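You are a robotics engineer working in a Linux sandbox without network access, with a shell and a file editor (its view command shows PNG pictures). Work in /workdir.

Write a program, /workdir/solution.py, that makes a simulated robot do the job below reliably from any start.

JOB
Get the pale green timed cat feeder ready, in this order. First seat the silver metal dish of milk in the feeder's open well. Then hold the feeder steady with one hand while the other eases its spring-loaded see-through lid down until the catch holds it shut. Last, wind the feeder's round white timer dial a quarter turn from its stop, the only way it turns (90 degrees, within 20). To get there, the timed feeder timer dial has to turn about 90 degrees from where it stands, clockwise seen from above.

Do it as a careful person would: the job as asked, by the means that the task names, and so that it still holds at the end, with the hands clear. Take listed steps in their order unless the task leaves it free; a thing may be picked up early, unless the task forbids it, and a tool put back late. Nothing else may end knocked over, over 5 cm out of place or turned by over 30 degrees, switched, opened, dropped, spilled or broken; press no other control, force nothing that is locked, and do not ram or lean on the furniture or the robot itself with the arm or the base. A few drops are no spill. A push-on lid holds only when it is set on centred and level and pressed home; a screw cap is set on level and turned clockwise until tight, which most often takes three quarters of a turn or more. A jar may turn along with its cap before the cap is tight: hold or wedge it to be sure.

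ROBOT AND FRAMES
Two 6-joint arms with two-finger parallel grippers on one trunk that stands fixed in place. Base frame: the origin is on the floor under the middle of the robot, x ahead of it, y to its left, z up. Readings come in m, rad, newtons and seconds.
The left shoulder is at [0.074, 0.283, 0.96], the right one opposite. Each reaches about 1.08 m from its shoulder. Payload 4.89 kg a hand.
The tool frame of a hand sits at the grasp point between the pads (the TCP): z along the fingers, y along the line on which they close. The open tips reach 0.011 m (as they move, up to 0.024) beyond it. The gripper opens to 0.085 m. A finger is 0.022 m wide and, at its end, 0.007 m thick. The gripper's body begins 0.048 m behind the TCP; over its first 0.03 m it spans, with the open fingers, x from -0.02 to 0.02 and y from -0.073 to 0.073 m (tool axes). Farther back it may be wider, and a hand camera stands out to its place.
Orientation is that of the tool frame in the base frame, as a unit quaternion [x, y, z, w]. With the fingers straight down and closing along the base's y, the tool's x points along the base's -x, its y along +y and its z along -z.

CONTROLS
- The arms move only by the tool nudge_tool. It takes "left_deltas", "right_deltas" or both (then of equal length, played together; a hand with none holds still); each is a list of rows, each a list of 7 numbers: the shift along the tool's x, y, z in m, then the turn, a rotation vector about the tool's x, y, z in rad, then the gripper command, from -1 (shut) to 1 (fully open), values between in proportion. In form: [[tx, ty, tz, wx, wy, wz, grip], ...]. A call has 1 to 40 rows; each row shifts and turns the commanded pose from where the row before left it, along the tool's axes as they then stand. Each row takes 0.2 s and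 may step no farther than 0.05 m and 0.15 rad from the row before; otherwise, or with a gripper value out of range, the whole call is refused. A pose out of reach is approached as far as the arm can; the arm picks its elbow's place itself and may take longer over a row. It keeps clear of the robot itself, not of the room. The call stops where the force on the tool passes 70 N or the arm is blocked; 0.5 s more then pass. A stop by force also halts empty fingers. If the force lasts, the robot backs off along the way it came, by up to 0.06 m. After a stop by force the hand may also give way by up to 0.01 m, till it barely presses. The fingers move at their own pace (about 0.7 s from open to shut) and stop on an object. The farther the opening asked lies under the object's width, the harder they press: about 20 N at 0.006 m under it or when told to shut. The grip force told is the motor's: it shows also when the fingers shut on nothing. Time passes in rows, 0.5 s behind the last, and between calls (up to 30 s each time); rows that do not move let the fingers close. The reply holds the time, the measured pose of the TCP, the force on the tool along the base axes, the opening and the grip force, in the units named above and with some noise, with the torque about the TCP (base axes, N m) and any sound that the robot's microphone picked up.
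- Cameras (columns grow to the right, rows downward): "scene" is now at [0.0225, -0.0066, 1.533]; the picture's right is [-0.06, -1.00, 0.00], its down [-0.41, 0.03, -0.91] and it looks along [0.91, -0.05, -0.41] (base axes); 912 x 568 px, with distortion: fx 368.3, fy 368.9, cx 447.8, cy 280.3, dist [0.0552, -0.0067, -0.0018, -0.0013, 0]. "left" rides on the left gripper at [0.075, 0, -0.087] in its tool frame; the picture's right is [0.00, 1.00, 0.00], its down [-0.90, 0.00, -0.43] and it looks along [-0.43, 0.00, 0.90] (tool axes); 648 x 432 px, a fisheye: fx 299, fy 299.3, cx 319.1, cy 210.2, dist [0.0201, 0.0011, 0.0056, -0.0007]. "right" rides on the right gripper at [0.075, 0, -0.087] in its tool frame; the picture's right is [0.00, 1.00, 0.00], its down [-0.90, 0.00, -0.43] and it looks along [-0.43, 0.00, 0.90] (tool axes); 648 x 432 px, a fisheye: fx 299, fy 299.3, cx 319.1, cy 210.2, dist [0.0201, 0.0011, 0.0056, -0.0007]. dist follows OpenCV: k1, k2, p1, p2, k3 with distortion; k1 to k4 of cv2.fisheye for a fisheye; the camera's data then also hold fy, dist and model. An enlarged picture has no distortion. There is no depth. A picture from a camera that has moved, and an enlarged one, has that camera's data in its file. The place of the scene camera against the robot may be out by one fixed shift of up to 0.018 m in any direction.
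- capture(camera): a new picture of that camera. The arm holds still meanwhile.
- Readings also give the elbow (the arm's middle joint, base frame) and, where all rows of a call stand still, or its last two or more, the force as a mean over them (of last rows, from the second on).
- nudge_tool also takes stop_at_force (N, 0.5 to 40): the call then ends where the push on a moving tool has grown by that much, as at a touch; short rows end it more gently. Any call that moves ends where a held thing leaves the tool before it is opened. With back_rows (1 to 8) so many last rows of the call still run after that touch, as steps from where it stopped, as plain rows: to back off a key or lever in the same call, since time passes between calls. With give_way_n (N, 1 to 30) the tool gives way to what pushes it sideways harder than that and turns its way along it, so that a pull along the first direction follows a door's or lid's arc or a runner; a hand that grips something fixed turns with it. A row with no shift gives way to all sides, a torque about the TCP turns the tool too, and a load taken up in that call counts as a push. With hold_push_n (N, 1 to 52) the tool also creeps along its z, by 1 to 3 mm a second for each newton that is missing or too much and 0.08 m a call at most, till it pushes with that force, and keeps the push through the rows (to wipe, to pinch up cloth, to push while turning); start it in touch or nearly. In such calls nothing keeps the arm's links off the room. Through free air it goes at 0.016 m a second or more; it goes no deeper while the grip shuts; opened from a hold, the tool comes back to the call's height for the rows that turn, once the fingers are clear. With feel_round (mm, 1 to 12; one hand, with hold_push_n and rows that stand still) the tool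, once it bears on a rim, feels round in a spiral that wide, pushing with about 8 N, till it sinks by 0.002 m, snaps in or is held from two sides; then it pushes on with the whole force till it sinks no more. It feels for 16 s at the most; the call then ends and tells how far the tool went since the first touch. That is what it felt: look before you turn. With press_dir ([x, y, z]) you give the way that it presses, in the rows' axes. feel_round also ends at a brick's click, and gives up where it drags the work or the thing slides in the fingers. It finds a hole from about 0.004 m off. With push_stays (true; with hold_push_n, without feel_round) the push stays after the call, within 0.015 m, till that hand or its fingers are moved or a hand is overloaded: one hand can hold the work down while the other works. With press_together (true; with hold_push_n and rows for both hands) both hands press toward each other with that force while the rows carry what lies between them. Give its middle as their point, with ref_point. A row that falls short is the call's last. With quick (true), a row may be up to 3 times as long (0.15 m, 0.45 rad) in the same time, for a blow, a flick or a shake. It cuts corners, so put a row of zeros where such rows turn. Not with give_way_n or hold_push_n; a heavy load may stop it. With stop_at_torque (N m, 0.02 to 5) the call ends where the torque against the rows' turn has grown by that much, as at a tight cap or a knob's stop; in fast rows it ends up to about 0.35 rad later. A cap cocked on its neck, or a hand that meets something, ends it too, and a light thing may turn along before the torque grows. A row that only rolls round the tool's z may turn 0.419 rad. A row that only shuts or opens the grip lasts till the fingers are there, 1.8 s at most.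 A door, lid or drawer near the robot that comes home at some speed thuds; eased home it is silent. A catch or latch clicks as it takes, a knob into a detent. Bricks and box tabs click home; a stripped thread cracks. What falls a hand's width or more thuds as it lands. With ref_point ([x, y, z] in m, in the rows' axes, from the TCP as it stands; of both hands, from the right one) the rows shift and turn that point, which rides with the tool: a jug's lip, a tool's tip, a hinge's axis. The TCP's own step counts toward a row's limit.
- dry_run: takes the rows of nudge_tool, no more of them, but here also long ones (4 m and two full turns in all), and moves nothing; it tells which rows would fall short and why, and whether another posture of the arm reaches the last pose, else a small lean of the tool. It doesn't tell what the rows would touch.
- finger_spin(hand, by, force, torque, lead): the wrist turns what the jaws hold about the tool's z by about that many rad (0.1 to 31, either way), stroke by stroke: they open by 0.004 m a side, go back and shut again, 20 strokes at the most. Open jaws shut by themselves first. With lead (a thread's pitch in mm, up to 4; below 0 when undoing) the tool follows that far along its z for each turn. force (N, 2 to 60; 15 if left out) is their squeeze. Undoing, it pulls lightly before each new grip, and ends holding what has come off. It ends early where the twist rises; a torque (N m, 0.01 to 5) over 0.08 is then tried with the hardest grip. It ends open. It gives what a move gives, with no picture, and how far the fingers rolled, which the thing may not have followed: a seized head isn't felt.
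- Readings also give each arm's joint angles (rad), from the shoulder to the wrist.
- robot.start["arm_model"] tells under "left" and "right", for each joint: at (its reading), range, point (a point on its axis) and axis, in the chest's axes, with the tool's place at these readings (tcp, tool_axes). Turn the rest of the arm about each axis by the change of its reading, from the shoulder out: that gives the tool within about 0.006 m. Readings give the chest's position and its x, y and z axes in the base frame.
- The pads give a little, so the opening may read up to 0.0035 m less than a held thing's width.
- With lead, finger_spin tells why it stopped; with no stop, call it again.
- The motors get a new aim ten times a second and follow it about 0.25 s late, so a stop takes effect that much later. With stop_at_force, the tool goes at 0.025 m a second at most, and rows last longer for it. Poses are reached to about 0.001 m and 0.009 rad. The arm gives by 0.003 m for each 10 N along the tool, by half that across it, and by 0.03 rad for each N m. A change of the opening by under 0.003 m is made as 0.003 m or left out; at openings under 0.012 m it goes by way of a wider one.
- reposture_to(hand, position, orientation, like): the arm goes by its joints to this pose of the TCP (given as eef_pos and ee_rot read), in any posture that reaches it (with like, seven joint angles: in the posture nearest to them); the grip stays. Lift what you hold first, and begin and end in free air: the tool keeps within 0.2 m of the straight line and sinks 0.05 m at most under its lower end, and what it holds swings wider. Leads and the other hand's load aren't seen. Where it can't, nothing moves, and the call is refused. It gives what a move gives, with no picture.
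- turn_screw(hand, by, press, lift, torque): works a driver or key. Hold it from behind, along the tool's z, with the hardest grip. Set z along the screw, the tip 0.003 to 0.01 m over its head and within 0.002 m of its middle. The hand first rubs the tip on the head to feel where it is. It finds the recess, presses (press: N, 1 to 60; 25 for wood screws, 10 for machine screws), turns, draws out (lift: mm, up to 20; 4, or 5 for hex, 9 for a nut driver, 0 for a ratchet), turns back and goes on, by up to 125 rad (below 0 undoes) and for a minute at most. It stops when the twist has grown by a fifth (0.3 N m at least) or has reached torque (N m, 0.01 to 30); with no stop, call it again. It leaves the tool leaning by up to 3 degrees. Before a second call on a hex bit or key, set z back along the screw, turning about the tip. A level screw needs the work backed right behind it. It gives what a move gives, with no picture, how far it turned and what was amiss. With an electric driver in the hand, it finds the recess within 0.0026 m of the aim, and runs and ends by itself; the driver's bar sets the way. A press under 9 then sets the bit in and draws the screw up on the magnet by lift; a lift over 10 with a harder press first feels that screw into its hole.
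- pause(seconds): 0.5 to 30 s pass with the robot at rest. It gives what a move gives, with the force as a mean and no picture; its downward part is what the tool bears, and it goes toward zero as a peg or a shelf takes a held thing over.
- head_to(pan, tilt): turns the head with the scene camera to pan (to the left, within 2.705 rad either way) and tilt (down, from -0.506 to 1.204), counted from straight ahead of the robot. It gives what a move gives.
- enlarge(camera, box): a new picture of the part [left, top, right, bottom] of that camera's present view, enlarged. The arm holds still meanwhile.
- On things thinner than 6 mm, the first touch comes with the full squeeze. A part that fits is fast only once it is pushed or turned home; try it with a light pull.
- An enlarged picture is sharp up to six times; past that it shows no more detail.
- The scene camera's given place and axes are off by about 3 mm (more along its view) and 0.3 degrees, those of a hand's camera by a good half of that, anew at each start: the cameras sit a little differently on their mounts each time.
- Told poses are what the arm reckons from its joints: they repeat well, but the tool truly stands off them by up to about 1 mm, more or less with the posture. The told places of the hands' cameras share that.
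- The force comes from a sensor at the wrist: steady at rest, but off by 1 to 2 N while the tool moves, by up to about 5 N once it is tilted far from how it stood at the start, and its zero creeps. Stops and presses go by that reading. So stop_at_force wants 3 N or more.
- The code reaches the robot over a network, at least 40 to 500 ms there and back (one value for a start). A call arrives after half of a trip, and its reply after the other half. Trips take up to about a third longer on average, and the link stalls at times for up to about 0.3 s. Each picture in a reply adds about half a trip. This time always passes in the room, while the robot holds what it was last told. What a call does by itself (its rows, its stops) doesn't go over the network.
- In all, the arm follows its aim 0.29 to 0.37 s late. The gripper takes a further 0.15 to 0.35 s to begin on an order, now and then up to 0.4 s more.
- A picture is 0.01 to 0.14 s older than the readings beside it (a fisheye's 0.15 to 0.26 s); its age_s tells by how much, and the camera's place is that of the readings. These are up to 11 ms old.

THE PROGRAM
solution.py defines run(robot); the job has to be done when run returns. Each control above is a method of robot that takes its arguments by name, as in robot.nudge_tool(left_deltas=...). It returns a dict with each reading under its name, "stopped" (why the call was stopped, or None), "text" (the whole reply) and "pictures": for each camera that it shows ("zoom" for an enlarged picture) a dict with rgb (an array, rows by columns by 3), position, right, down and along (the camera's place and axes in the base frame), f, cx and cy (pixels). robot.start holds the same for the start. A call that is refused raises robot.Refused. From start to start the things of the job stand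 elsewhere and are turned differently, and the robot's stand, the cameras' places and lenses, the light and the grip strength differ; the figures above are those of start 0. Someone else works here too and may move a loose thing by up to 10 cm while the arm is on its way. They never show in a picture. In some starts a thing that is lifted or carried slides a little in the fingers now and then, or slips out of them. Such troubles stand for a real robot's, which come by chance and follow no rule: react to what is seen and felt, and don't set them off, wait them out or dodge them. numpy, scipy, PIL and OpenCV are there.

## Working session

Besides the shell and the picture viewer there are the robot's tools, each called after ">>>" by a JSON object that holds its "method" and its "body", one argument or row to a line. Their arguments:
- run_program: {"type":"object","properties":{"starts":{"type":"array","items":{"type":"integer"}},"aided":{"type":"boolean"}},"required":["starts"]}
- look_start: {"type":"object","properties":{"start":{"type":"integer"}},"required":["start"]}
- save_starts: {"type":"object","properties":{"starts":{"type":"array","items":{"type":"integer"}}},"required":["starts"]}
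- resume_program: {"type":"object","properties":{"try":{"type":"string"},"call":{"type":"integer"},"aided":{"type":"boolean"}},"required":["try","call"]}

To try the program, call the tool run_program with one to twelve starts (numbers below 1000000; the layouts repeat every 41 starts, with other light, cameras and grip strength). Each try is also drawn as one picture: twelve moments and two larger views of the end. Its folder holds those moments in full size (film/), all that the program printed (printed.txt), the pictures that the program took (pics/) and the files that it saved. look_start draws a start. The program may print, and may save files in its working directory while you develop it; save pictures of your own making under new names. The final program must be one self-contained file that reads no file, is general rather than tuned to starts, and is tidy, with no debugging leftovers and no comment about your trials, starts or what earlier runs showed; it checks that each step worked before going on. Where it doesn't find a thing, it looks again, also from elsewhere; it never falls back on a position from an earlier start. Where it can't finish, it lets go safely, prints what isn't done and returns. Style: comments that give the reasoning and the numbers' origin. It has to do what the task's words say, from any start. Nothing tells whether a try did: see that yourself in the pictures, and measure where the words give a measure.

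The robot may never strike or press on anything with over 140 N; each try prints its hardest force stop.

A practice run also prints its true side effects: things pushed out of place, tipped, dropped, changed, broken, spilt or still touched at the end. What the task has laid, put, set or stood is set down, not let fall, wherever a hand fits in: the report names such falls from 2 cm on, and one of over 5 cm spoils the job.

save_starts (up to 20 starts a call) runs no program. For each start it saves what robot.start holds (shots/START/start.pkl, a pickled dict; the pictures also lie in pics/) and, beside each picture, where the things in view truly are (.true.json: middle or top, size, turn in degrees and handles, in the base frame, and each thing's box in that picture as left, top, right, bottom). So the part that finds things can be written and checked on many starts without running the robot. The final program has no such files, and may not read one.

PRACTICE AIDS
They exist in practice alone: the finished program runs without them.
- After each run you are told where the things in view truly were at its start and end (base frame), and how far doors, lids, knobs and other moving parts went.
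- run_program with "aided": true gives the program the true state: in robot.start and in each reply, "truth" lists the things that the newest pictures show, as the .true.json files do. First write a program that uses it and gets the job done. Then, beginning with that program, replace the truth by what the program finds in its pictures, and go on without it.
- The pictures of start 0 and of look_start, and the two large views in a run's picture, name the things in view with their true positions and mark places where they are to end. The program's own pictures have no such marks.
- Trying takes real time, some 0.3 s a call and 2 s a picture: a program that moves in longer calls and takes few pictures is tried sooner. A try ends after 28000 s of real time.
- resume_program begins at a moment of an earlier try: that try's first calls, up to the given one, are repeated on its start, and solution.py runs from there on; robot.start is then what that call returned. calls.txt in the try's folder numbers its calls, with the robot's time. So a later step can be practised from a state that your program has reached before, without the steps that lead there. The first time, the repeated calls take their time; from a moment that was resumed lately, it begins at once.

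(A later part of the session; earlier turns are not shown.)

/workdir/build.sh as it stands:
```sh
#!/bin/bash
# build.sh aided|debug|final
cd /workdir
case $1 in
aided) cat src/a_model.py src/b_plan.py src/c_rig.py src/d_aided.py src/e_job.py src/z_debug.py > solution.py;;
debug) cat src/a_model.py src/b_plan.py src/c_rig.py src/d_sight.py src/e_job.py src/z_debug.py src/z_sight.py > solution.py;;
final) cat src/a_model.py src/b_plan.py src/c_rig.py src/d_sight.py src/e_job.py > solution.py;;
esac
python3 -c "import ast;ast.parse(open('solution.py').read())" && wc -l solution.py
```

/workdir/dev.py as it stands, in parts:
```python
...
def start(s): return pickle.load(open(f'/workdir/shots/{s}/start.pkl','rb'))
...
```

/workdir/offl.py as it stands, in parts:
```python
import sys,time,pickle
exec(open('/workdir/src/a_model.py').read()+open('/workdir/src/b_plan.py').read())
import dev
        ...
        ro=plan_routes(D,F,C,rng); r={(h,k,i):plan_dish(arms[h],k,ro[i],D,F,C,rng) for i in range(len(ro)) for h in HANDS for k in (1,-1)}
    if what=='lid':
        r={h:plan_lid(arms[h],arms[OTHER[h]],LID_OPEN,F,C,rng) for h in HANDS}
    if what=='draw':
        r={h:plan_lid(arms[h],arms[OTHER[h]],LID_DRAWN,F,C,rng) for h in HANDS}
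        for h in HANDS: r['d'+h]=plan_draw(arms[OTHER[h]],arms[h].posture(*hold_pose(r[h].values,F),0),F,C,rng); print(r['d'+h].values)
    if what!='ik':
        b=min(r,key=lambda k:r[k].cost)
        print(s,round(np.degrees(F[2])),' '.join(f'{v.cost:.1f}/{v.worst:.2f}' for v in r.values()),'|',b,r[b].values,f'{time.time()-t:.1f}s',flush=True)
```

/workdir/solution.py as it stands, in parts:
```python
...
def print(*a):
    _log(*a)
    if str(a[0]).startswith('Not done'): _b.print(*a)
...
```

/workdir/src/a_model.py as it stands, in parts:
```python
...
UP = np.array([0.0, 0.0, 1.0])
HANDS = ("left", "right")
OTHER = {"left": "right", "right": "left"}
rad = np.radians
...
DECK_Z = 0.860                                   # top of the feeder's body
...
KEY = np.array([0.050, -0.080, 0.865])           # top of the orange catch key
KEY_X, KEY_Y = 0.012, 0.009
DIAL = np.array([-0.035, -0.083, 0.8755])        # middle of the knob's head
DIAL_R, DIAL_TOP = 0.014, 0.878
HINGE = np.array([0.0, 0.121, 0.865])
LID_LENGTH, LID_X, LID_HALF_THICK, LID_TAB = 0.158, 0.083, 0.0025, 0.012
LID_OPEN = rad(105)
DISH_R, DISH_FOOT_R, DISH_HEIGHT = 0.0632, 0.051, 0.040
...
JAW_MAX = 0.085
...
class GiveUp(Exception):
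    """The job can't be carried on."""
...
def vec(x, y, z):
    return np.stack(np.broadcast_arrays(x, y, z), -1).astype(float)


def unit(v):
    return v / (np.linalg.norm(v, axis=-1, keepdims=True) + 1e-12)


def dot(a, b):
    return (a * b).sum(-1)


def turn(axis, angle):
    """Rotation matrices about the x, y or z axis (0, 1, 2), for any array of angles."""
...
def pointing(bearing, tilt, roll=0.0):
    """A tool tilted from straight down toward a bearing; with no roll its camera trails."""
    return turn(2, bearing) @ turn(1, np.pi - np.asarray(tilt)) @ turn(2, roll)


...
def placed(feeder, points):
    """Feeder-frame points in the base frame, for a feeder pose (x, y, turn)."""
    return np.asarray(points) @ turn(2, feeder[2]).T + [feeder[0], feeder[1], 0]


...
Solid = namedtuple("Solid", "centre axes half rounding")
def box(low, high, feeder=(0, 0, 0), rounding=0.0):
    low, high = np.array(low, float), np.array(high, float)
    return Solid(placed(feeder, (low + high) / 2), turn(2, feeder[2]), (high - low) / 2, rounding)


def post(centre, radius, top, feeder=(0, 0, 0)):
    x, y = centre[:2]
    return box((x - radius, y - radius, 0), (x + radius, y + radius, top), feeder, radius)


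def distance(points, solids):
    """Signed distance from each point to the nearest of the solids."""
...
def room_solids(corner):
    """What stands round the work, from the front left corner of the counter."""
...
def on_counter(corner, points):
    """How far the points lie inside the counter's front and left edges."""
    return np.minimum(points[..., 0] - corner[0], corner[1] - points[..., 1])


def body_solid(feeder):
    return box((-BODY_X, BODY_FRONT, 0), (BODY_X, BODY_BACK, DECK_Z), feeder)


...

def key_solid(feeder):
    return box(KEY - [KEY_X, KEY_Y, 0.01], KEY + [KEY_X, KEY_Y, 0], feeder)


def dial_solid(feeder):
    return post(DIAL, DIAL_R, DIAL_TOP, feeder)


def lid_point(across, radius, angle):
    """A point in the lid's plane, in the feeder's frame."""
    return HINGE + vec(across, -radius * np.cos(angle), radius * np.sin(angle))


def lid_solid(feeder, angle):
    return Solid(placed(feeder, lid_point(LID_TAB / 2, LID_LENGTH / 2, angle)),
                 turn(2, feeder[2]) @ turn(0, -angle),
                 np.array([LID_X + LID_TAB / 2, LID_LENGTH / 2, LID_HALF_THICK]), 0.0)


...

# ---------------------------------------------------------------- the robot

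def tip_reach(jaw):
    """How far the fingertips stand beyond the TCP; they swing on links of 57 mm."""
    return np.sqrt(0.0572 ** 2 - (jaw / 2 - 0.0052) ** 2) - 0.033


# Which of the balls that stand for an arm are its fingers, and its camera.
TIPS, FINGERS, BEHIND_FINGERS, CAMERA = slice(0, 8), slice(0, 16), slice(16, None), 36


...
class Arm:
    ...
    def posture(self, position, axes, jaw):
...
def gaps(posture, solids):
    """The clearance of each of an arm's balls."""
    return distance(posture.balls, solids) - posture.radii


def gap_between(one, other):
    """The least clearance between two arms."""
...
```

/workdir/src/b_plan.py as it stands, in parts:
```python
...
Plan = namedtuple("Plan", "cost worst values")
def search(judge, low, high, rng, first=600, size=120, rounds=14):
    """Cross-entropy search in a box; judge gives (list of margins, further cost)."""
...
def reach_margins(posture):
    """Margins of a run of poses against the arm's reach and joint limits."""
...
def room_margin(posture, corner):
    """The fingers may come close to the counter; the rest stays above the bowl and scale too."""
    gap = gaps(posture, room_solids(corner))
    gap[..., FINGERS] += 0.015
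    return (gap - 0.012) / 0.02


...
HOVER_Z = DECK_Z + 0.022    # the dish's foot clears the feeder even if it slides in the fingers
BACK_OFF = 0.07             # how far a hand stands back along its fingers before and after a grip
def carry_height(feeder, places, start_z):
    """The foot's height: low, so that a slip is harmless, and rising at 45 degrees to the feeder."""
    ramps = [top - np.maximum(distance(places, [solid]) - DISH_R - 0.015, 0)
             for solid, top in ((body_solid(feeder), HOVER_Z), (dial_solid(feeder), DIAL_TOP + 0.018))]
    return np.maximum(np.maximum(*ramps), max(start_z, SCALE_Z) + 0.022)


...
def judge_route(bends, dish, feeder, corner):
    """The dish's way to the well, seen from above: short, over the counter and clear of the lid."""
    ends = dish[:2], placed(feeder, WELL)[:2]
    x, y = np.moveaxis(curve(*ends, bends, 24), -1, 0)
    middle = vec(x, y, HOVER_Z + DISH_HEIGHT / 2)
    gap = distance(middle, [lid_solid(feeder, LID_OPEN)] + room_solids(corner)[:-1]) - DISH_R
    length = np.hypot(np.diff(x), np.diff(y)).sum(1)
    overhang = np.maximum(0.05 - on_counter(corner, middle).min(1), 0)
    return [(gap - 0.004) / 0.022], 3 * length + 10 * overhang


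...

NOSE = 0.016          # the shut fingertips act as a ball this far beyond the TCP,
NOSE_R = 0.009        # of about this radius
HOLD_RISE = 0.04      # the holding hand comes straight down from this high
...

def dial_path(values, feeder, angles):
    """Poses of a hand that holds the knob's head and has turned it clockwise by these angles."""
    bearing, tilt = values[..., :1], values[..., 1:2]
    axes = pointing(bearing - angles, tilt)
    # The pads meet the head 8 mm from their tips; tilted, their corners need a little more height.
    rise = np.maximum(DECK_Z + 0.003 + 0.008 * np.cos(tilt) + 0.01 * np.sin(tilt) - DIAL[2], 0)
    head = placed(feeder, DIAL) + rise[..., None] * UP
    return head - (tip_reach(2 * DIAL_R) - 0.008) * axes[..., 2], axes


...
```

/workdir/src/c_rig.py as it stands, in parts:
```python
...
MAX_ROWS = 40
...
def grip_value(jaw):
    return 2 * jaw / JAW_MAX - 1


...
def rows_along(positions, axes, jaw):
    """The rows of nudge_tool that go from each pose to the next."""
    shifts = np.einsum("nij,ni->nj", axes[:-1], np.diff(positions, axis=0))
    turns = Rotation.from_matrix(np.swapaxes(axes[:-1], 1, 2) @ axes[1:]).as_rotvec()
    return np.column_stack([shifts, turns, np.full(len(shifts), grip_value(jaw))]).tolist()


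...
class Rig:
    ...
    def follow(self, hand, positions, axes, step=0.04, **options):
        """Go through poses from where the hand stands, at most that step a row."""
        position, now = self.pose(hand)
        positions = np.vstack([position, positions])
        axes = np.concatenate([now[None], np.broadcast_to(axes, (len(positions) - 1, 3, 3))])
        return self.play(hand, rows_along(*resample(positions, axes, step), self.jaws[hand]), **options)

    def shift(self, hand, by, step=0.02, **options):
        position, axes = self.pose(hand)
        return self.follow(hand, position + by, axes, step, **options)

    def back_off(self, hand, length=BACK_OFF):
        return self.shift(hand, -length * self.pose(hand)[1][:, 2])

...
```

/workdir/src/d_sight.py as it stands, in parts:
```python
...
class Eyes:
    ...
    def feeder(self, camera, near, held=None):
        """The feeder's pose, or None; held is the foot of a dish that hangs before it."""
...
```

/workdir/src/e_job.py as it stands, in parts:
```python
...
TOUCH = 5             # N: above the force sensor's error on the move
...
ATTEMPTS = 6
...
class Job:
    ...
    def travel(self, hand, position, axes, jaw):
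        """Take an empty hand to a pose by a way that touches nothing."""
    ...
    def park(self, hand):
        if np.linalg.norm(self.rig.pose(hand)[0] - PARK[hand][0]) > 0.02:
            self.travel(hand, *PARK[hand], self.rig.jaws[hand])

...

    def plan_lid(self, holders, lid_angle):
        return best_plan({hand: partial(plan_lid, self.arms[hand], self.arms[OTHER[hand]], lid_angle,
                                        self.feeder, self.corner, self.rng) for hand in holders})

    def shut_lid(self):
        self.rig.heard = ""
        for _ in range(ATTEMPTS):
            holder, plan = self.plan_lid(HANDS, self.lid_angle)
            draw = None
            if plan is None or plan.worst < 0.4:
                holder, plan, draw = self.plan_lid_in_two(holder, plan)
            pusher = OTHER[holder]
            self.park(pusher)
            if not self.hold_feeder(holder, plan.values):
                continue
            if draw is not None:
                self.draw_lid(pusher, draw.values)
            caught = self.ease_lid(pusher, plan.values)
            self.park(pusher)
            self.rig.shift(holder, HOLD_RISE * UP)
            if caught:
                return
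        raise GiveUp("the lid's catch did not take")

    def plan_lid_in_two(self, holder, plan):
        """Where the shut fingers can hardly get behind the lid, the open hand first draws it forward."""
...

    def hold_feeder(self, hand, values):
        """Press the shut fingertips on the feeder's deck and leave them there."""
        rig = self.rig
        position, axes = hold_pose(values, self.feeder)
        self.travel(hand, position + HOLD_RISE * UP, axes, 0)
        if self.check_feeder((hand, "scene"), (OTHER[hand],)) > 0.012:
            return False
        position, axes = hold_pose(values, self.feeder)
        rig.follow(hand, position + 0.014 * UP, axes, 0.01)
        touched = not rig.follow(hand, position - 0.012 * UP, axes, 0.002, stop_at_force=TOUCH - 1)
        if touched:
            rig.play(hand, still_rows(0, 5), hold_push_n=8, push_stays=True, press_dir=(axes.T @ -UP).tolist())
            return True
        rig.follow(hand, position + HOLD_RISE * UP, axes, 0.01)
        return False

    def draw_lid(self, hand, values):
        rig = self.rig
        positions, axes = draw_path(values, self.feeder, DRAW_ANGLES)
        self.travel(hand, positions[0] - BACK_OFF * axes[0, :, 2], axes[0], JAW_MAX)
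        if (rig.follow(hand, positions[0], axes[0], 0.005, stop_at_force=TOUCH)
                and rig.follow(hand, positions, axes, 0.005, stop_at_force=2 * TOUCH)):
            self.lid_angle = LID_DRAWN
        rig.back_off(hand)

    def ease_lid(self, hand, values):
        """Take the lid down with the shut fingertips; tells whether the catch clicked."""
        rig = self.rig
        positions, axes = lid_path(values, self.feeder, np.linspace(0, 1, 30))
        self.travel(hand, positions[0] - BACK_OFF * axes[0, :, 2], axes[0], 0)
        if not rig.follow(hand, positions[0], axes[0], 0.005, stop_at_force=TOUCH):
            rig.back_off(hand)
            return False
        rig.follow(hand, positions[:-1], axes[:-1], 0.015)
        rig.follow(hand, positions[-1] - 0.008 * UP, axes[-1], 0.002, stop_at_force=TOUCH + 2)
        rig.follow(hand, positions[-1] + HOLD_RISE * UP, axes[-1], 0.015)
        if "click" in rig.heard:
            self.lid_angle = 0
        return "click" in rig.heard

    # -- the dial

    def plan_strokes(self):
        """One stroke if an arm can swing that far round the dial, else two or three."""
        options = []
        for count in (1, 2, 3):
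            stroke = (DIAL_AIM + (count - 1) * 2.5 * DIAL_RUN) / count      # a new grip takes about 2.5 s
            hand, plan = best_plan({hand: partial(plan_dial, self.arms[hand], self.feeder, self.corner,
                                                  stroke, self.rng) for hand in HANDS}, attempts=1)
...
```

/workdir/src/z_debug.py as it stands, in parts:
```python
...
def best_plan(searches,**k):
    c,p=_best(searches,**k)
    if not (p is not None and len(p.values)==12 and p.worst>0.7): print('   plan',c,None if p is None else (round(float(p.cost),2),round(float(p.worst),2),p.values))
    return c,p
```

```bash
cd /workdir && python3 - <<'EOF'
p='src/a_model.py'; s=open(p).read()
s=s.replace('''LID_LENGTH, LID_X, LID_HALF_THICK, LID_TAB = 0.158, 0.083, 0.0025, 0.012
''','''LID_LENGTH, LID_X, LID_HALF_THICK = 0.158, 0.083, 0.0025
TAB_X, TAB_LENGTH = 0.095, 0.031                 # it sticks out at the lid's front right corner
''')
a=s.index('def lid_point'); b=s.index('# ---------------------------------------------------------------- the robot')
s=s[:a]+'''def lid_frame(feeder, angle):
    """The hinge's place and the lid's axes: to the right, toward the hinge, and out of its top."""
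    return placed(feeder, HINGE), turn(2, feeder[2]) @ turn(0, -angle)


# The lid's plate and its tab, in the lid's frame.
LID = [box((-LID_X, -LID_LENGTH, -LID_HALF_THICK), (x, y, LID_HALF_THICK))
       for x, y in ((LID_X, 0), (TAB_X, TAB_LENGTH - LID_LENGTH))]


def lid_solids(feeder, angle):
    hinge, axes = lid_frame(feeder, angle)
    return [part._replace(centre=hinge + axes @ part.centre, axes=axes) for part in LID]


def lid_sweep(feeder):
    """The cylinder in which the lid swings."""
    return Solid(placed(feeder, HINGE + [(TAB_X - LID_X) / 2, 0, 0]), turn(2, feeder[2]) @ turn(1, np.pi / 2),
                 np.array([LID_LENGTH, LID_LENGTH, (TAB_X + LID_X) / 2]), LID_LENGTH)


def control_solids(feeder):
    return [box(KEY - [KEY_X, KEY_Y, 0.01], KEY + [KEY_X, KEY_Y, 0], feeder), post(DIAL, DIAL_R, DIAL_TOP, feeder)]


def feeder_solids(feeder, lid_angle):
    return [body_solid(feeder), *control_solids(feeder), *lid_solids(feeder, lid_angle)]


'''+s[b:]
a=s.index('def key_solid'); b=s.index('def lid_frame')
s=s[:a]+s[b:]
s=s.replace('''# Which of the balls that stand for an arm are its fingers, and its camera.
TIPS, FINGERS, BEHIND_FINGERS, CAMERA = slice(0, 8), slice(0, 16), slice(16, None), 36
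''','''# Which of the balls that stand for an arm are its fingers, and the whole hand.
FINGERS, BEHIND_FINGERS, WHOLE_HAND = slice(0, 16), slice(16, None), slice(0, 45)
''')
open(p,'w').write(s)

p='src/b_plan.py'; s=open(p).read()
s=s.replace('''             for solid, top in ((body_solid(feeder), HOVER_Z), (dial_solid(feeder), DIAL_TOP + 0.018))]''','''             for solid, top in ((body_solid(feeder), HOVER_Z), (control_solids(feeder)[1], DIAL_TOP + 0.018))]''')
s=s.replace("[lid_solid(feeder, LID_OPEN)] + room_solids(corner)[:-1]","lid_solids(feeder, LID_OPEN) + room_solids(corner)[:-1]")
a=s.index('NOSE = 0.016'); b=s.index('def dial_path')
s=s[:a]+'''HOLD_RISE = 0.04      # a hand that presses comes straight down from this high


def hold_pose(values, feeder):
    """The pose of the hand whose shut fingertips rest on the feeder's deck."""
    x, y, bearing, tilt, roll = np.moveaxis(values, -1, 0)
    axes = pointing(bearing, tilt, roll)
    # The shut tips act as a ball of 9 mm radius, 16 mm beyond the TCP.
    return placed(feeder, vec(x, y, DECK_Z + 0.009)) - 0.016 * axes[..., 2], axes


def plan_hold(arm, feeder, corner, rng):
    """Search where and how a hand presses on the deck, out of the lid's way."""
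    def judge(values):
        p, axes = hold_pose(values[:, None], feeder)
        run = arm.posture(p + [[0, 0, 0], [0, 0, HOLD_RISE]], np.repeat(axes, 2, 1), 0)
        margins = reach_margins(run) + [
            room_margin(run, corner),
            (gaps(run, control_solids(feeder)) - 0.006) / 0.008,
            (gaps(run, [lid_sweep(feeder)]) - 0.004) / 0.008,
            (gaps(run, [body_solid(feeder)])[..., BEHIND_FINGERS] - 0.002) / 0.008,
            (on_counter(corner, p) + 0.02) / 0.04]       # pressed on an overhang, the feeder would tip
        # Keeping to its own side, the hand leaves room for the other one.
        aside = arm.side * (run.balls[:, 0, WHOLE_HAND, 1].mean(1) - feeder[1])
        return margins, 0.1 * values[:, 3] ** 2 - aside

    way = arm.bearing(feeder)
    ranges = [(-0.07, 0.07), (-0.112, -0.05), (way - 1.5, way + 1.5), (0, 1.3), (-np.pi, np.pi)]
    return search(judge, *np.transpose(ranges), rng, size=100, rounds=25)


# Below about 50 degrees the lid's weight overcomes its spring, and it would drop. So its
# rim goes between the open fingers: the upper one pushes it at first, the lower one
# bears it from then on. Not being pinched, it needs no exact turn of the hand.
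OVERLAP = 0.010       # how far the fingertips reach in over the rim; the feeder's place is 3 mm out
# Places for them, from the left side round to the right: x, y and the way inward, in the lid's frame.
LID_RIM = np.array([(-0.073, -0.07, 0), (-0.073, -0.14, 0), (-0.065, -0.148, rad(90)), (0.077, -0.148, rad(90)),
                    (0.085, -0.143, np.pi), (0.073, -0.125, np.pi), (0.073, -0.07, np.pi)])

# angles: those of a lid that lies midway between the fingers. inward: level, from the rim to the shut lid.
LidPath = namedtuple("LidPath", "positions axes jaws angles inward radius")


def lid_path(values, feeder, count):
    """The hand's way with the lid, until its lower finger is 3 mm above the deck."""
    place, flip, narrow, bearing, tilt, swing, lean = np.moveaxis(values, -1, 0)[..., None]
    x, y, way = (np.interp(place, range(len(LID_RIM)), column) for column in LID_RIM.T)
    shares = np.linspace(0, 1, count)
    angles = LID_OPEN + shares * (0.015 / -y - LID_OPEN)
    jaws = narrow + (JAW_MAX - narrow) * np.maximum(1 - 2 * shares, 0)
    hinge, lid = lid_frame(feeder, angles)
    inward, along, normal = np.moveaxis(lid @ turn(2, way), -1, 0)
    ahead = pointing(bearing + shares * swing, tilt + shares * lean)[..., 2]
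    across = unit(np.cross(ahead, along))             # the fingers close square to the rim
    side = np.cross(across, ahead)
    # Slanted against the lid, one finger reaches farther in; the other one keeps the overlap.
    half, sin, cos = jaws[..., None] / 2, dot(across, inward)[..., None], dot(across, normal)[..., None]
    tips = (hinge + dot(lid, vec(x, y, 0)[..., None, :]) + half * np.abs(sin) * inward
            - OVERLAP / 2 * sin / np.maximum(cos, 0.3) * normal)
    # A fingertip is 7 mm thick and 22 mm wide.
    lowest = (tips - (half + 0.007) * across - 0.011 * np.abs(side))[..., -1:, 2]
    lift = (DECK_Z + 0.003 - lowest) * shares
    flip = np.sign(flip)[..., None]
    return LidPath(tips + lift[..., None] * UP - tip_reach(2 * half) * ahead,
                   np.stack([flip * side, flip * across, ahead], -1), jaws, angles + lift / -y,
                   unit(inward[..., -1:, :] * [1, 1, 0]), -y)


def lid_ending(path):
    """Where the hand goes then: out from under the lid, up, over it, down on it, and away."""
    inward, up = np.array([(-0.028, 0), (-0.028, 0.018), (0.008, 0.018), (0.008, -0.004), (0.008, HOLD_RISE)]).T
    return path.positions[..., -1:, :] + inward[:, None] * path.inward + up[:, None] * UP


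def plan_lid(arm, held, feeder, corner, rng):
    """Search the place on the lid's rim, the opening of the fingers and how they point on the way."""
    order = np.r_[0, :8, -1, -1, -1]

    def judge(values):
        path = lid_path(values, feeder, 8)
        ready = path.positions[:, :1] - BACK_OFF * path.axes[:, :1, :, 2]
        way = np.concatenate([ready, path.positions, lid_ending(path)[:, [0, 3, 4]]], 1)
        run = arm.posture(way, path.axes[:, order], path.jaws[:, order])
        hinge, lid = lid_frame(feeder, np.column_stack([path.angles[:, order[:-3]], np.zeros(len(values))]))
        play = distance((run.balls[:, :-2] - hinge) @ lid, LID) - run.radii
        facing = values[:, 1:2] * dot(path.axes[..., 1], lid[:, 1:-1, :, 2]) / np.abs(values[:, 1:2])
        margins = reach_margins(run) + [
            room_margin(run, corner), (play - 0.002) / 0.005, (facing - 0.2) / 0.2,
            (gaps(run, [body_solid(feeder)])[..., BEHIND_FINGERS] + 0.001) / 0.005,
            (gaps(run, control_solids(feeder)) - 0.005) / 0.008,
            (gap_between(run._replace(balls=run.balls[:, 1::2]), held) - 0.012) / 0.025]
        # Narrow jaws far from the hinge leave the lid least to drop from one finger to the other.
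        return margins, (values[:, 2] + 0.02) / path.radius[:, 0] + 0.1 * (values[:, 5:] ** 2).sum(1)

    way = arm.bearing(feeder)
    ranges = [(0, len(LID_RIM) - 1), (-1, 1), (0.025, 0.055), (way - 1.6, way + 1.6), (0, 1.5), (-1, 1), (-0.7, 0.9)]
    return search(judge, *np.transpose(ranges), rng, first=1000, size=100, rounds=25)


def plan_shutting(holder, pusher, feeder, corner, rng):
    """Both hands' plans as one."""
    hold = plan_hold(holder, feeder, corner, rng)
    lid = plan_lid(pusher, holder.posture(*hold_pose(hold.values, feeder), 0), feeder, corner, rng)
    return Plan(hold.cost + lid.cost, min(hold.worst, lid.worst), (hold.values, lid.values))


'''+s[b:]
open(p,'w').write(s)

p='offl.py'; s=open(p).read()
a=s.index("    if what=='lid'"); b=s.index("    if what!='ik'")
s=s[:a]+'''    if what=='lid':
        r={(h,k):plan_shutting(arms[h],arms[OTHER[h]],F,C,rng) for h in HANDS for k in range(2)}
'''+s[b:]
s=s.replace("r[b].values,f","np.hstack(r[b].values),f")
open(p,'w').write(s)
EOF
export OMP_NUM_THREADS=1; (python3 offl.py lid $(seq 0 19)  > a.txt &  python3 offl.py lid $(seq 20 39) > b.txt; wait); cat a.txt b.txt
```

```text
0 -90 42.5/-2.59 42.6/-2.59 0.3/0.97 0.3/0.96 | ('right', 0) [ 0.07 -0.11  1.56  0.3  -0.28  1.95  1.    0.03 -0.1   0.7  -0.14  0.28] 4.8s
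1 -84 47.0/-2.85 54.7/-3.15 0.3/0.96 0.3/0.96 | ('right', 0) [ 0.07 -0.11  1.47  0.29 -0.34  1.97  0.75  0.03 -0.66  0.7   0.36  0.29] 3.4s
2 -178 0.4/0.91 0.4/0.91 54.9/-1.86 69.1/-1.90 | ('left', 1) [ 0.01 -0.07 -0.85  0.35  0.78  5.47 -0.34  0.03  0.18  1.38  0.36 -0.21] 4.0s
3 -95 0.3/0.98 0.3/0.97 0.3/0.95 0.3/0.94 | ('left', 1) [-0.01 -0.11 -1.46  0.22  0.94  3.22 -0.93  0.03  0.94  1.2  -0.07  0.05] 3.9s
4 -78 0.7/0.52 0.8/0.42 0.2/1.00 0.2/0.98 | ('right', 1) [ 0.07 -0.11  1.53  0.3   2.12  1.81 -0.09  0.03 -0.93  0.93  0.17  0.32] 5.1s
5 -91 31.8/-1.94 34.1/-2.05 0.3/0.98 0.3/0.95 | ('right', 1) [ 0.07 -0.11  1.56  0.3  -0.12  1.96 -0.08  0.03 -0.31  0.56 -0.02  0.42] 3.9s
6 48 24.6/-1.46 24.3/-1.45 0.3/0.96 0.3/0.96 | ('right', 0) [-0.07 -0.11  0.73  0.57 -0.66  0.92  0.97  0.03  0.52  1.28 -0.13 -0.07] 4.7s
7 180 0.2/0.98 0.2/0.98 0.9/0.44 0.9/0.45 | ('left', 0) [ 0.01 -0.08 -1.56  0.23  0.03  3.68 -0.4   0.03 -0.06  1.12 -0.04  0.17] 4.8s
8 140 0.2/0.95 0.2/0.94 7.9/-0.23 7.8/-0.23 | ('left', 1) [ 0.04 -0.11 -1.57  0.24 -0.67  4.04 -0.05  0.03 -0.24  1.38  0.02  0.05] 4.8s
9 145 0.3/0.98 0.4/0.94 60.3/-2.45 55.3/-2.08 | ('left', 0) [ 0.02 -0.1  -0.8   0.33  0.88  4.01 -0.63  0.04 -0.14  1.5   0.27 -0.32] 4.8s
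10 151 0.3/0.97 0.3/0.97 33.2/-1.91 33.1/-1.93 | ('left', 1) [ 0.02 -0.11 -0.94  0.32  0.26  3.92 -0.89  0.03 -0.23  1.22  0.25 -0.01] 4.8s
11 18 0.4/0.93 0.4/0.98 0.2/1.00 0.2/1.00 | ('right', 1) [-0.07 -0.11  1.57  0.3   0.03  1.51  0.31  0.03  0.36  1.33  0.02  0.03] 4.4s
12 -60 54.1/-2.88 54.1/-2.89 0.2/1.00 0.2/1.00 | ('right', 0) [ 0.07 -0.11  1.6   0.29  1.89  1.47  0.95  0.03 -0.83  0.96  0.06  0.31] 3.6s
13 177 0.2/0.99 0.2/0.99 30.3/-1.82 10.2/-0.34 | ('left', 1) [ 0.03 -0.11 -1.54  0.31 -0.44  3.6  -0.26  0.03 -0.36  1.27 -0.04 -0.01] 4.7s
14 -101 0.3/0.99 0.3/0.98 0.3/0.96 0.3/0.95 | ('left', 1) [-0.01 -0.11 -1.4   0.29  1.26  3.74 -0.91  0.03  0.97  1.22 -0.01 -0.  ] 4.6s
15 84 4.0/0.17 5.7/0.01 2.4/0.30 3.4/0.22 | ('right', 0) [-0.07 -0.07  0.88  1.06  1.45  5.55  0.7   0.05 -1.19  1.   -0.61 -0.41] 3.6s
16 -29 89.5/-4.96 105.7/-5.35 0.2/0.99 0.2/1.00 | ('right', 0) [ 0.07 -0.11  0.86  0.42  1.29  1.75  0.69  0.03 -0.07  1.25  0.04  0.07] 3.7s
17 -91 0.3/1.00 0.2/0.98 0.3/0.94 0.3/0.97 | ('left', 1) [-0.07 -0.06 -0.92  0.41 -3.14  3.57 -0.28  0.03  1.21  1.21  0.01  0.06] 3.6s
18 -35 28.3/-1.68 30.8/-1.83 0.2/1.00 0.2/0.99 | ('right', 1) [ 0.07 -0.11  1.58  0.3   1.43  1.86  0.76  0.03 -0.11  1.22  0.05  0.09] 4.5s
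19 6 0.4/0.95 0.5/0.97 0.2/0.99 0.2/1.04 | ('right', 1) [-0.07 -0.11  1.58  0.3   0.01  1.52  0.7   0.03  0.26  1.33 -0.01 -0.  ] 4.2s
20 -130 0.2/1.00 0.2/0.99 0.6/0.68 0.4/0.95 | ('left', 1) [-0.01 -0.11 -1.57  0.31 -1.6   3.15 -0.9   0.03  0.44  1.27  0.01  0.08] 3.7s
21 129 1.1/0.78 0.8/0.73 128.5/-3.95 107.0/-3.56 | ('left', 1) [ 0.04 -0.11 -0.23  0.41  2.41  5.53 -0.05  0.05 -0.38  1.25  0.36  0.03] 3.4s
22 111 0.3/0.99 0.3/0.98 0.8/0.59 0.8/0.59 | ('left', 1) [ 0.07 -0.11 -1.35  0.32 -0.06  1.04  0.32  0.03  1.74  0.98 -0.13  0.03] 4.8s
23 -72 0.4/0.72 0.4/0.84 0.2/0.99 0.2/0.99 | ('right', 0) [ 0.07 -0.11  1.53  0.3  -0.22  1.83 -0.4   0.03 -0.83  0.93  0.19  0.33] 4.0s
24 -82 54.8/-3.28 64.3/-3.66 0.3/0.99 0.3/0.96 | ('right', 1) [ 0.07 -0.11  1.55  0.29 -0.12  1.95 -0.67  0.03 -0.67  0.61  0.29  0.43] 3.4s
25 18 0.7/0.98 0.5/0.89 0.2/0.99 0.2/0.99 | ('right', 1) [-0.07 -0.11  1.57  0.3  -0.01  1.21  0.7   0.03  0.38  1.21 -0.11  0.07] 3.6s
26 79 1.6/0.32 1.8/0.30 0.7/0.84 0.7/0.83 | ('right', 1) [-0.07 -0.1   0.79  0.76 -2.31  5.42  0.29  0.06 -1.62  0.98 -0.01 -0.26] 4.6s
27 179 0.2/0.98 0.2/0.98 0.7/0.61 0.7/0.61 | ('left', 1) [ 0.01 -0.08 -1.57  0.22 -0.    3.48 -0.52  0.03 -0.06  1.37 -0.01 -0.02] 4.3s
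28 -100 0.2/0.97 0.2/0.99 0.3/0.97 0.4/0.95 | ('left', 0) [-0.07 -0.11 -1.57  0.3  -0.04  3.18  0.79  0.03  0.81  1.22 -0.03  0.02] 4.5s
29 -8 15.7/-0.80 15.1/-0.79 0.2/1.00 0.2/1.00 | ('right', 1) [ 0.01 -0.11  1.14  0.41 -0.48  1.86  0.1   0.03  0.4   1.21  0.12  0.04] 4.6s
30 105 0.3/0.96 0.3/0.95 0.6/0.93 0.5/0.94 | ('left', 1) [ 0.03 -0.11 -1.75  0.31 -0.2   1.1   0.47  0.03  1.36  1.16  0.08 -0.04] 4.7s
31 -132 0.2/0.99 0.2/0.98 8.8/-0.06 3.9/0.16 | ('left', 1) [-0.01 -0.11 -1.61  0.25 -1.61  3.71 -0.18  0.03  0.52  1.23 -0.05 -0.01] 3.8s
32 96 0.3/0.95 0.3/0.97 1.8/0.30 0.8/0.48 | ('left', 1) [ 0.03 -0.11 -1.35  0.33  2.11  1.09  0.3   0.03  1.33  1.18  0.    0.  ] 3.8s
33 82 0.3/0.99 0.3/0.98 0.6/0.86 0.4/0.95 | ('left', 0) [ 0.03 -0.11 -1.2   0.37  2.42  1.14  0.39  0.03  1.12  1.29  0.04 -0.06] 4.0s
34 -105 22.1/-1.29 22.0/-1.29 0.3/0.97 0.3/0.96 | ('right', 0) [ 0.07 -0.11  1.67  0.36  1.65  1.95  0.26  0.03 -0.19  0.74 -0.33  0.25] 3.7s
35 114 0.4/0.92 0.4/0.93 43.2/-1.35 40.0/-1.94 | ('left', 1) [ 0.07 -0.11  0.56  0.23  3.14  1.02  0.77  0.05  1.69  0.99 -0.53  0.17] 4.0s
36 -24 0.8/0.77 0.8/0.78 0.2/1.00 0.2/0.97 | ('right', 0) [ 0.07 -0.11  1.59  0.3  -1.    1.55  0.21  0.03 -0.09  1.34 -0.06 -0.04] 3.7s
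37 -157 0.2/0.98 0.2/0.98 1.0/0.57 0.7/0.85 | ('left', 1) [ 0.01 -0.1  -1.58  0.23 -0.01  3.14 -0.96  0.03  0.05  1.34 -0.06  0.02] 3.5s
38 -73 3.6/0.18 3.5/0.17 0.2/1.00 0.2/0.95 | ('right', 0) [ 0.07 -0.11  1.58  0.29 -0.08  1.87 -1.    0.03 -0.77  0.9   0.18  0.36] 3.7s
39 2 0.8/0.90 0.7/0.84 0.2/0.99 0.2/1.01 | ('right', 1) [-0.07 -0.11  1.57  0.3  -0.03  1.26  0.46  0.03 -0.05  1.3   0.02  0.01] 4.1s
```

```bash
cd /workdir && python3 - <<'EOF'
p='src/c_rig.py'; s=open(p).read()
s=s.replace('''    """The rows of nudge_tool that go from each pose to the next."""''','''    """The rows of nudge_tool that go from each pose to the next, with one opening or one for each row."""''')
open(p,'w').write(s)
p='src/e_job.py'; s=open(p).read()
a=s.index('    def plan_lid(self'); b=s.index('    def hold_feeder')
s=s[:a]+'''    def shut_lid(self):
        self.rig.heard = ""
        for _ in range(ATTEMPTS):
            holder, plan = best_plan({hand: partial(plan_shutting, self.arms[hand], self.arms[OTHER[hand]],
                                                    self.feeder, self.corner, self.rng) for hand in HANDS}, attempts=5)
            if plan is None:
                raise GiveUp("the lid is out of reach")
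            pusher = OTHER[holder]
            self.park(pusher)
            if not self.hold_feeder(holder, plan.values[0]):
                continue
            self.ease_lid(pusher, plan.values[1])
            if "click" in self.rig.heard:
                self.lid_angle = 0
            self.park(pusher)
            self.rig.shift(holder, HOLD_RISE * UP)
            if self.lid_angle == 0:
                return
        raise GiveUp("the lid's catch did not take")

'''+s[b:]
a=s.index('    def draw_lid'); b=s.index('    # -- the dial')
s=s[:a]+'''    def ease_lid(self, hand, values):
        """Take the lid down between the open fingers, slip out from under it and press it home."""
        rig = self.rig
        path = lid_path(values, self.feeder, MAX_ROWS + 1)
        first, last = path.axes[[0, -1]]
        self.travel(hand, path.positions[0] - BACK_OFF * first[:, 2], first, JAW_MAX)
        if not (rig.follow(hand, path.positions[0], first, 0.005, stop_at_force=TOUCH) and
                rig.play(hand, rows_along(path.positions, path.axes, path.jaws[1:]), stop_at_force=2 * TOUCH)):
            rig.back_off(hand)
            return
        out, up, over, down, away = lid_ending(path)
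        rig.follow(hand, out, last, 0.002)
        rig.follow(hand, [up, over], last, 0.008)
        rig.follow(hand, down, last, 0.002, stop_at_force=TOUCH + 2)
        rig.follow(hand, away, last, 0.015)

'''+s[b:]
open(p,'w').write(s)
p='src/z_debug.py'; s=open(p).read()
s=s.replace("round(float(p.worst),2),p.values)","round(float(p.worst),2),np.hstack(p.values))")
open(p,'w').write(s)
EOF
./build.sh debug
```

```text
1449 solution.py
```

>>> {"method": "run_program", "body": {
  "starts": [22,34],
  "aided": true
}}

```text
start 22: the program ran to its end; ended at 119 s after 49 calls; force stops 0; side effects: none; picture: runs/016_start22/film.png
truly, at the start (base frame, m): feeder dish middle [0.942, -0.15, 0.838], turned -90.0 degrees; timed feeder well top [0.839, 0.098, 0.811], turned 111.0 degrees; timed feeder middle [0.876, 0.112, 0.83], turned 111.0 degrees; timed feeder lid middle [0.743, 0.062, 0.942], turned to 105.0 degrees (shut 0.0, open 105.0); timed feeder timer dial middle [0.966, 0.109, 0.872], turned to 0.0 degrees (shut 0.0, open 240.0)
truly, at the end (base frame, m): feeder dish middle [0.839, 0.095, 0.831], turned -33.0 degrees; timed feeder well top [0.839, 0.095, 0.811], turned 109.0 degrees; timed feeder middle [0.876, 0.108, 0.83], turned 109.0 degrees; timed feeder lid middle [0.837, 0.095, 0.865], turned to -0.0 degrees (shut 0.0, open 105.0); timed feeder timer dial middle [0.966, 0.102, 0.872], turned to 93.0 degrees (shut 0.0, open 240.0); timed feeder catch key middle [0.936, 0.182, 0.863], slid to -0.0 (shut 0.0, open 0.002); kibble jar middle [1.087, -0.1, 0.87], turned -90.0 degrees; food scale middle [0.924, -0.15, 0.809], turned -90.0 degrees; food scale tare button middle [0.838, -0.205, 0.819], slid to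 -0.0 (shut 0.0, open 0.002)
truly, parts that move: timed feeder lid turns from 0 (shut) to 105 (open) degrees: 105 at the start, -0 to 105 on the way, -0 at the end; timed feeder timer dial turns from 0 (shut) to 240 (open) degrees: 0 at the start, 0 to 99.6 on the way, 93 at the end; timed feeder catch key slides from 0 (shut) to 2 (open) mm: -0 at the start, -0 to -0 on the way, -0 at the end; food scale tare button slides from 0 (shut) to 2 (open) mm: -0 at the start, -0 to -0 on the way, -0 at the end; spinning cat toy power switch turns from 0 (shut) to 24 (open) degrees: -0 at the start, -0 to -0 on the way, -0 at the end; spinning cat toy arm turns from 0 (shut) to 360 (open) degrees: 0 at the start, 0 to 0 on the way, 0 at the end; left cat cabinet door turns from 0 (shut) to 105 (open) degrees: 0 at the start, 0 to 0 on the way, 0 at the end

start 34: the program ran to its end; ended at 125 s after 50 calls; force stops 0; side effects: none; picture: runs/016_start34/film.png
truly, at the start (base frame, m): feeder dish middle [0.895, -0.04, 0.838], turned -90.0 degrees; timed feeder well top [0.952, 0.194, 0.811], turned -105.0 degrees; timed feeder middle [0.913, 0.204, 0.83], turned -105.0 degrees; timed feeder lid middle [1.049, 0.166, 0.942], turned to 105.0 degrees (shut 0.0, open 105.0); timed feeder timer dial middle [0.842, 0.26, 0.872], turned to 0.0 degrees (shut 0.0, open 240.0); food scale tare button middle [0.791, -0.095, 0.819], slid to -0.0 (shut 0.0, open 0.002); food bowl middle [0.837, -0.25, 0.821], turned -90.0 degrees
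truly, at the end (base frame, m): feeder dish middle [0.952, 0.194, 0.831], turned -90.0 degrees; timed feeder well top [0.952, 0.194, 0.811], turned -105.0 degrees; timed feeder middle [0.913, 0.204, 0.83], turned -105.0 degrees; timed feeder lid middle [0.953, 0.192, 0.865], turned to -0.0 degrees (shut 0.0, open 105.0); timed feeder timer dial middle [0.842, 0.26, 0.872], turned to 93.0 degrees (shut 0.0, open 240.0); timed feeder catch key middle [0.823, 0.177, 0.863], slid to -0.0 (shut 0.0, open 0.002); food scale middle [0.877, -0.04, 0.809], turned -90.0 degrees; food scale tare button middle [0.791, -0.095, 0.819], slid to -0.0 (shut 0.0, open 0.002); cat basket middle [0.965, 0.665, 0.947], turned -90.0 degrees; kibble jar middle [1.087, -0.05, 0.87], turned -90.0 degrees
truly, parts that move: timed feeder lid turns from 0 (shut) to 105 (open) degrees: 105 at the start, -0 to 105 on the way, -0 at the end; timed feeder timer dial turns from 0 (shut) to 240 (open) degrees: 0 at the start, 0 to 100.2 on the way, 93 at the end; food scale tare button slides from 0 (shut) to 2 (open) mm: -0 at the start, -0 to -0 on the way, -0 at the end; timed feeder catch key slides from 0 (shut) to 2 (open) mm: -0 at the start, -0 to -0 on the way, -0 at the end
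```

```bash
cd /workdir && for s in 22 34; do grep -A16 -E 'plan (left|right) .*' runs/016_start$s/log.txt | grep -E 'plan|lid|hold' | cut -c1-230; done; grep -n "" runs/016_start22/calls.txt | sed -n 30,44p | cut -c1-150
```

```text
   plan left (0.29, 0.98, array([ 0.07 , -0.112, -1.352,  0.326, -0.031,  1.131,  0.745,  0.037,  1.603,  1.004, -0.043,  0.01 ]))
60.5 travel<hold_feeder l 19 [0.954 0.218 0.924] w 0.0 F [-0.4, 1.1, -0.2] Fo [1.5, 1.4, 1.1]  
62.6 hold_feeder<shut_lid l 4 [0.954 0.221 0.898] w 0.0 F [-0.7, 1.4, 1.2] Fo [1.6, 1.5, 1.1]  
65.2 hold_feeder<shut_lid l 15 [0.955 0.221 0.887] w 0.0 F [-0.8, 0.7, 1.2] Fo [2.0, 1.5, 1.2] TOUCH 
67.0 hold_feeder<shut_lid l 5 [0.955 0.221 0.887] w 0.0 F [-1.9, 0.7, 8.7] Fo [2.0, 1.6, 1.2]  
70.7 travel<ease_lid r 14 [ 0.756 -0.076  1.042] w 0.0848 F [2.5, 0.3, 2.6] Fo [-1.8, 0.0, 8.4]  
74.5 ease_lid<shut_lid r 15 [ 0.754 -0.017  1.007] w 0.0848 F [1.2, 0.4, 2.4] Fo [-2.4, 0.5, 8.6]  
84.5 ease_lid<shut_lid r 40 [0.914 0.04  0.901] w 0.0368 F [1.8, 0.7, 3.0] Fo [-1.7, 0.2, 8.8]  
88.5 ease_lid<shut_lid r 16 [0.929 0.017 0.898] w 0.0365 F [1.7, 1.2, 2.4] Fo [-1.7, 0.5, 8.6]  {'heard': 'click'}
90.8 ease_lid<shut_lid r 8 [0.91  0.046 0.917] w 0.0365 F [1.8, 1.0, 2.2] Fo [-1.7, 0.7, 8.4]  
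94.0 ease_lid<shut_lid r 13 [0.91  0.047 0.901] w 0.0365 F [0.7, 0.8, 4.4] Fo [-1.2, 0.5, 8.0] TOUCH 
95.5 ease_lid<shut_lid r 4 [0.909 0.047 0.938] w 0.0365 F [2.2, 1.0, 1.6] Fo [-1.3, 0.5, 8.5]  
102.3 shut_lid<<module> l 4 [0.954 0.221 0.922] w 0.0 F [-1.0, 1.4, -0.7] Fo [0.6, 1.1, 1.7]  
   plan left (0.23, 0.95, array([0.538, 0.475]))
   plan right (0.34, 0.98, array([ 0.03 , -0.112,  1.206,  0.378, -1.299,  1.972,  0.711,  0.03 , -0.313,  0.731, -0.29 ,  0.23 ]))
61.6 travel<hold_feeder r 23 [0.793 0.199 0.924] w 0.0 F [0.8, 0.1, 0.6] Fo [0.0, -0.2, 1.4]  
63.5 hold_feeder<shut_lid r 4 [0.796 0.198 0.897] w 0.0 F [0.6, 0.2, 0.8] Fo [-0.3, -0.3, 1.2]  
66.2 hold_feeder<shut_lid r 14 [0.796 0.198 0.886] w 0.0 F [1.1, 0.0, 1.2] Fo [0.0, -0.3, 1.2] TOUCH 
67.9 hold_feeder<shut_lid r 5 [0.796 0.198 0.885] w 0.0 F [0.1, -0.4, 8.8] Fo [0.0, -0.2, 1.4]  
72.5 travel<ease_lid l 19 [1.032 0.243 1.031] w 0.0852 F [0.0, -0.7, 1.9] Fo [0.1, 0.1, 7.3]  
76.4 ease_lid<shut_lid l 16 [1.076 0.227 0.978] w 0.0852 F [0.5, -0.7, 2.1] Fo [0.9, 0.3, 7.2]  
87.8 ease_lid<shut_lid l 40 [0.897 0.283 0.895] w 0.03 F [-0.3, 0.0, 2.6] Fo [0.2, -0.9, 8.3]  
91.6 ease_lid<shut_lid l 15 [0.871 0.291 0.896] w 0.03 F [0.7, -0.2, 2.7] Fo [0.1, -0.5, 8.6]  {'heard': 'click'}
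93.9 ease_lid<shut_lid l 8 [0.904 0.281 0.913] w 0.03 F [-0.1, -0.1, 1.6] Fo [-0.3, -0.5, 9.1]  
96.8 ease_lid<shut_lid l 12 [0.905 0.281 0.899] w 0.0295 F [0.9, -0.9, 5.1] Fo [0.2, -0.3, 8.4] TOUCH 
98.3 ease_lid<shut_lid l 4 [0.906 0.28  0.935] w 0.03 F [-0.1, -0.3, 2.3] Fo [0.5, -0.7, 8.9]  
104.0 shut_lid<<module> r 4 [0.796 0.199 0.921] w 0.0 F [0.7, -0.1, 0.8] Fo [0.7, -0.6, 1.1]  
   plan left (0.0, 1.1, array([-0.874,  0.   ]))
30:30 60.6 s capture
31:31 62.6 s nudge_tool
32:32 65.2 s nudge_tool
33:33 67.0 s nudge_tool
34:34 70.7 s nudge_tool
35:35 74.5 s nudge_tool
36:36 84.5 s nudge_tool
37:37 88.5 s nudge_tool
38:38 90.8 s nudge_tool
39:39 94.0 s nudge_tool
40:40 95.5 s nudge_tool
41:41 100.7 s nudge_tool
42:42 102.3 s nudge_tool
43:43 107.1 s nudge_tool
44:44 107.2 s capture
```

View /workdir/runs/016_start22/film.png

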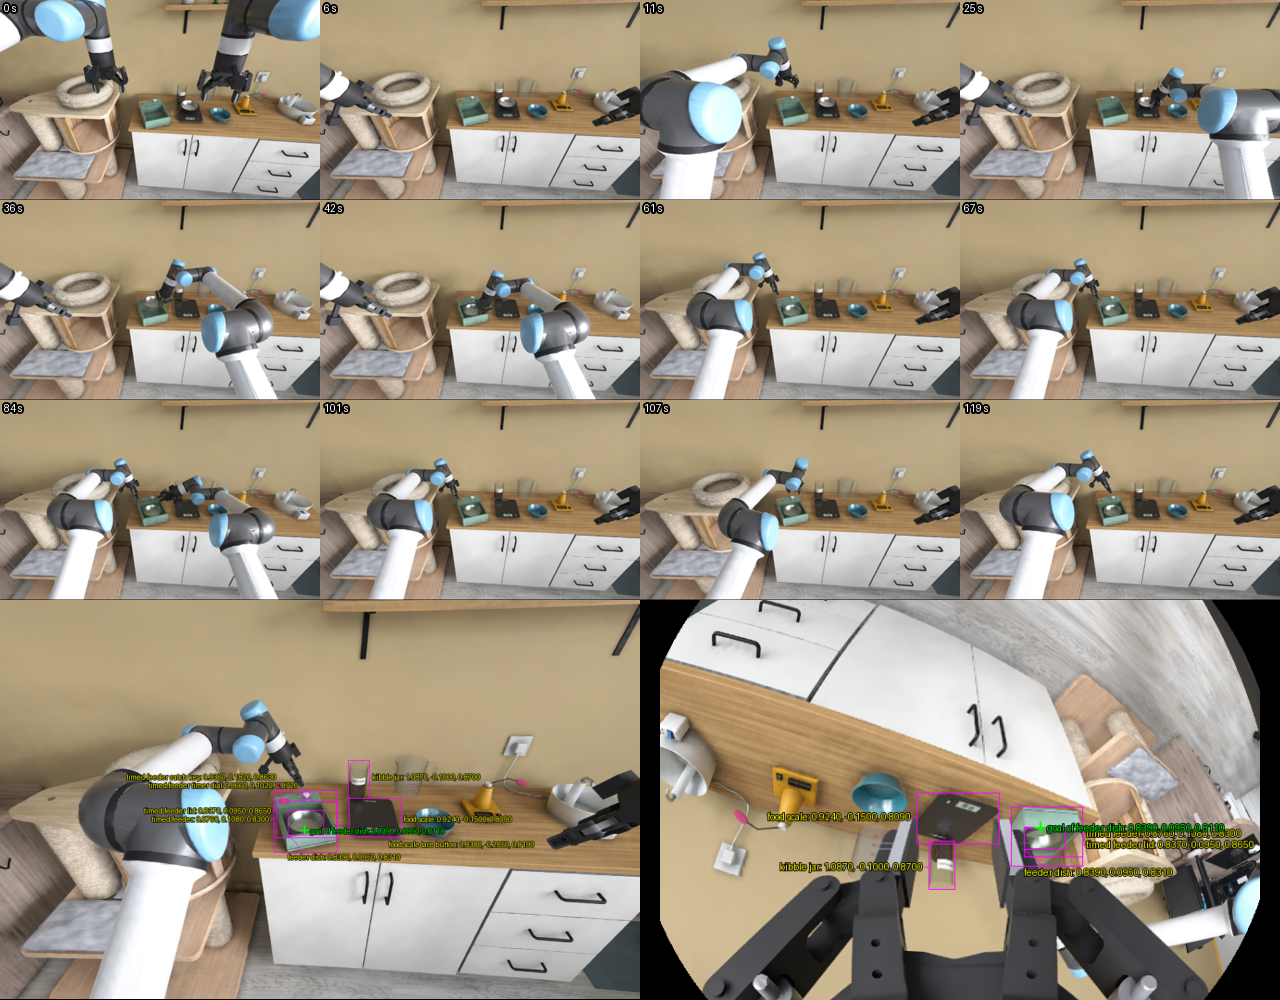

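```bash
cd /workdir && cp solution.py sol_debug_v2.py && cat src/a_model.py src/b_plan.py src/c_rig.py > solution.py && cat >> solution.py <<'EOF'

def run(robot):
    robot.start.setdefault("arm_model",None)
    st=robot.start
    h='right'
    p=np.array(st[h+'_eef_pos']); R=Rotation.from_quat(st[h+'_ee_rot']).as_matrix()
    d=unit(np.array([0.015,-0.023,0]))
    def lid():
        r=robot.enlarge(camera='scene',box=[300,200,460,360])
        return [ {k:v for k,v in t.items() if k in('q','turned','joint','value','angle','now','at')} or t for t in r['truth'] if t['name']=='timed feeder lid']
    print(lid())
    for i in range(10):
        r=robot.nudge_tool(right_deltas=[[*(R.T@d*0.001),0,0,0,grip_value(0.037)]]*3)
        print((i+1)*3,r.get('heard'),lid())
EOF
```

```text
(no output)
```

>>> {"method": "resume_program", "body": {
  "try": "016_start22",
  "call": 36,
  "aided": true
}}

```text
start 22: the program ran to its end; ended at 100 s after 21 calls; force stops 0; side effects: feeder is still touched; picture: runs/017_start22/film.png
truly, at the start (base frame, m): feeder dish middle [0.942, -0.15, 0.838], turned -90.0 degrees; timed feeder well top [0.839, 0.098, 0.811], turned 111.0 degrees; timed feeder middle [0.876, 0.112, 0.83], turned 111.0 degrees; timed feeder lid middle [0.743, 0.062, 0.942], turned to 105.0 degrees (shut 0.0, open 105.0); timed feeder timer dial middle [0.966, 0.109, 0.872], turned to 0.0 degrees (shut 0.0, open 240.0)
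truly, at the end (base frame, m): feeder dish middle [0.839, 0.098, 0.831], turned -31.0 degrees; timed feeder well top [0.839, 0.098, 0.811], turned 111.0 degrees; timed feeder middle [0.876, 0.112, 0.83], turned 111.0 degrees; timed feeder lid middle [0.837, 0.098, 0.865], turned to -0.0 degrees (shut 0.0, open 105.0); timed feeder timer dial middle [0.966, 0.109, 0.872], turned to 0.0 degrees (shut 0.0, open 240.0); timed feeder catch key middle [0.933, 0.187, 0.863], slid to -0.0 (shut 0.0, open 0.002); food scale middle [0.924, -0.15, 0.809], turned -90.0 degrees; kibble jar middle [1.087, -0.1, 0.87], turned -90.0 degrees; food scale tare button middle [0.838, -0.205, 0.819], slid to -0.0 (shut 0.0, open 0.002); food bowl middle [0.884, -0.36, 0.821], turned -90.0 degrees; water jug middle [1.124, -0.33, 0.872], turned -90.0 degrees; cat basket middle [0.965, 0.615, 0.947], turned -90.0 degrees
truly, parts that move: timed feeder lid turns from 0 (shut) to 105 (open) degrees: 105 at the start, -0 to 105 on the way, -0 at the end; timed feeder timer dial turns from 0 (shut) to 240 (open) degrees: 0 at the start, 0 to 0 on the way, 0 at the end; timed feeder catch key slides from 0 (shut) to 2 (open) mm: -0 at the start, -0 to -0 on the way, -0 at the end; food scale tare button slides from 0 (shut) to 2 (open) mm: -0 at the start, -0 to -0 on the way, -0 at the end; spinning cat toy power switch turns from 0 (shut) to 24 (open) degrees: -0 at the start, -0 to -0 on the way, -0 at the end; spinning cat toy arm turns from 0 (shut) to 360 (open) degrees: 0 at the start, 0 to 0 on the way, 0 at the end; left cat cabinet door turns from 0 (shut) to 105 (open) degrees: 0 at the start, 0 to 0 on the way, 0 at the end
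[{'now': 8.7}]
3 None [{'now': 7.8}]
6 None [{'now': 6.9}]
9 None [{'now': 6.2}]
12 None [{'now': 4.5}]
15 click [{'now': -0.0}]
18 None [{'now': -0.0}]
21 None [{'now': -0.0}]
24 None [{'now': -0.0}]
27 None [{'now': -0.0}]
30 None [{'now': -0.0}]
```

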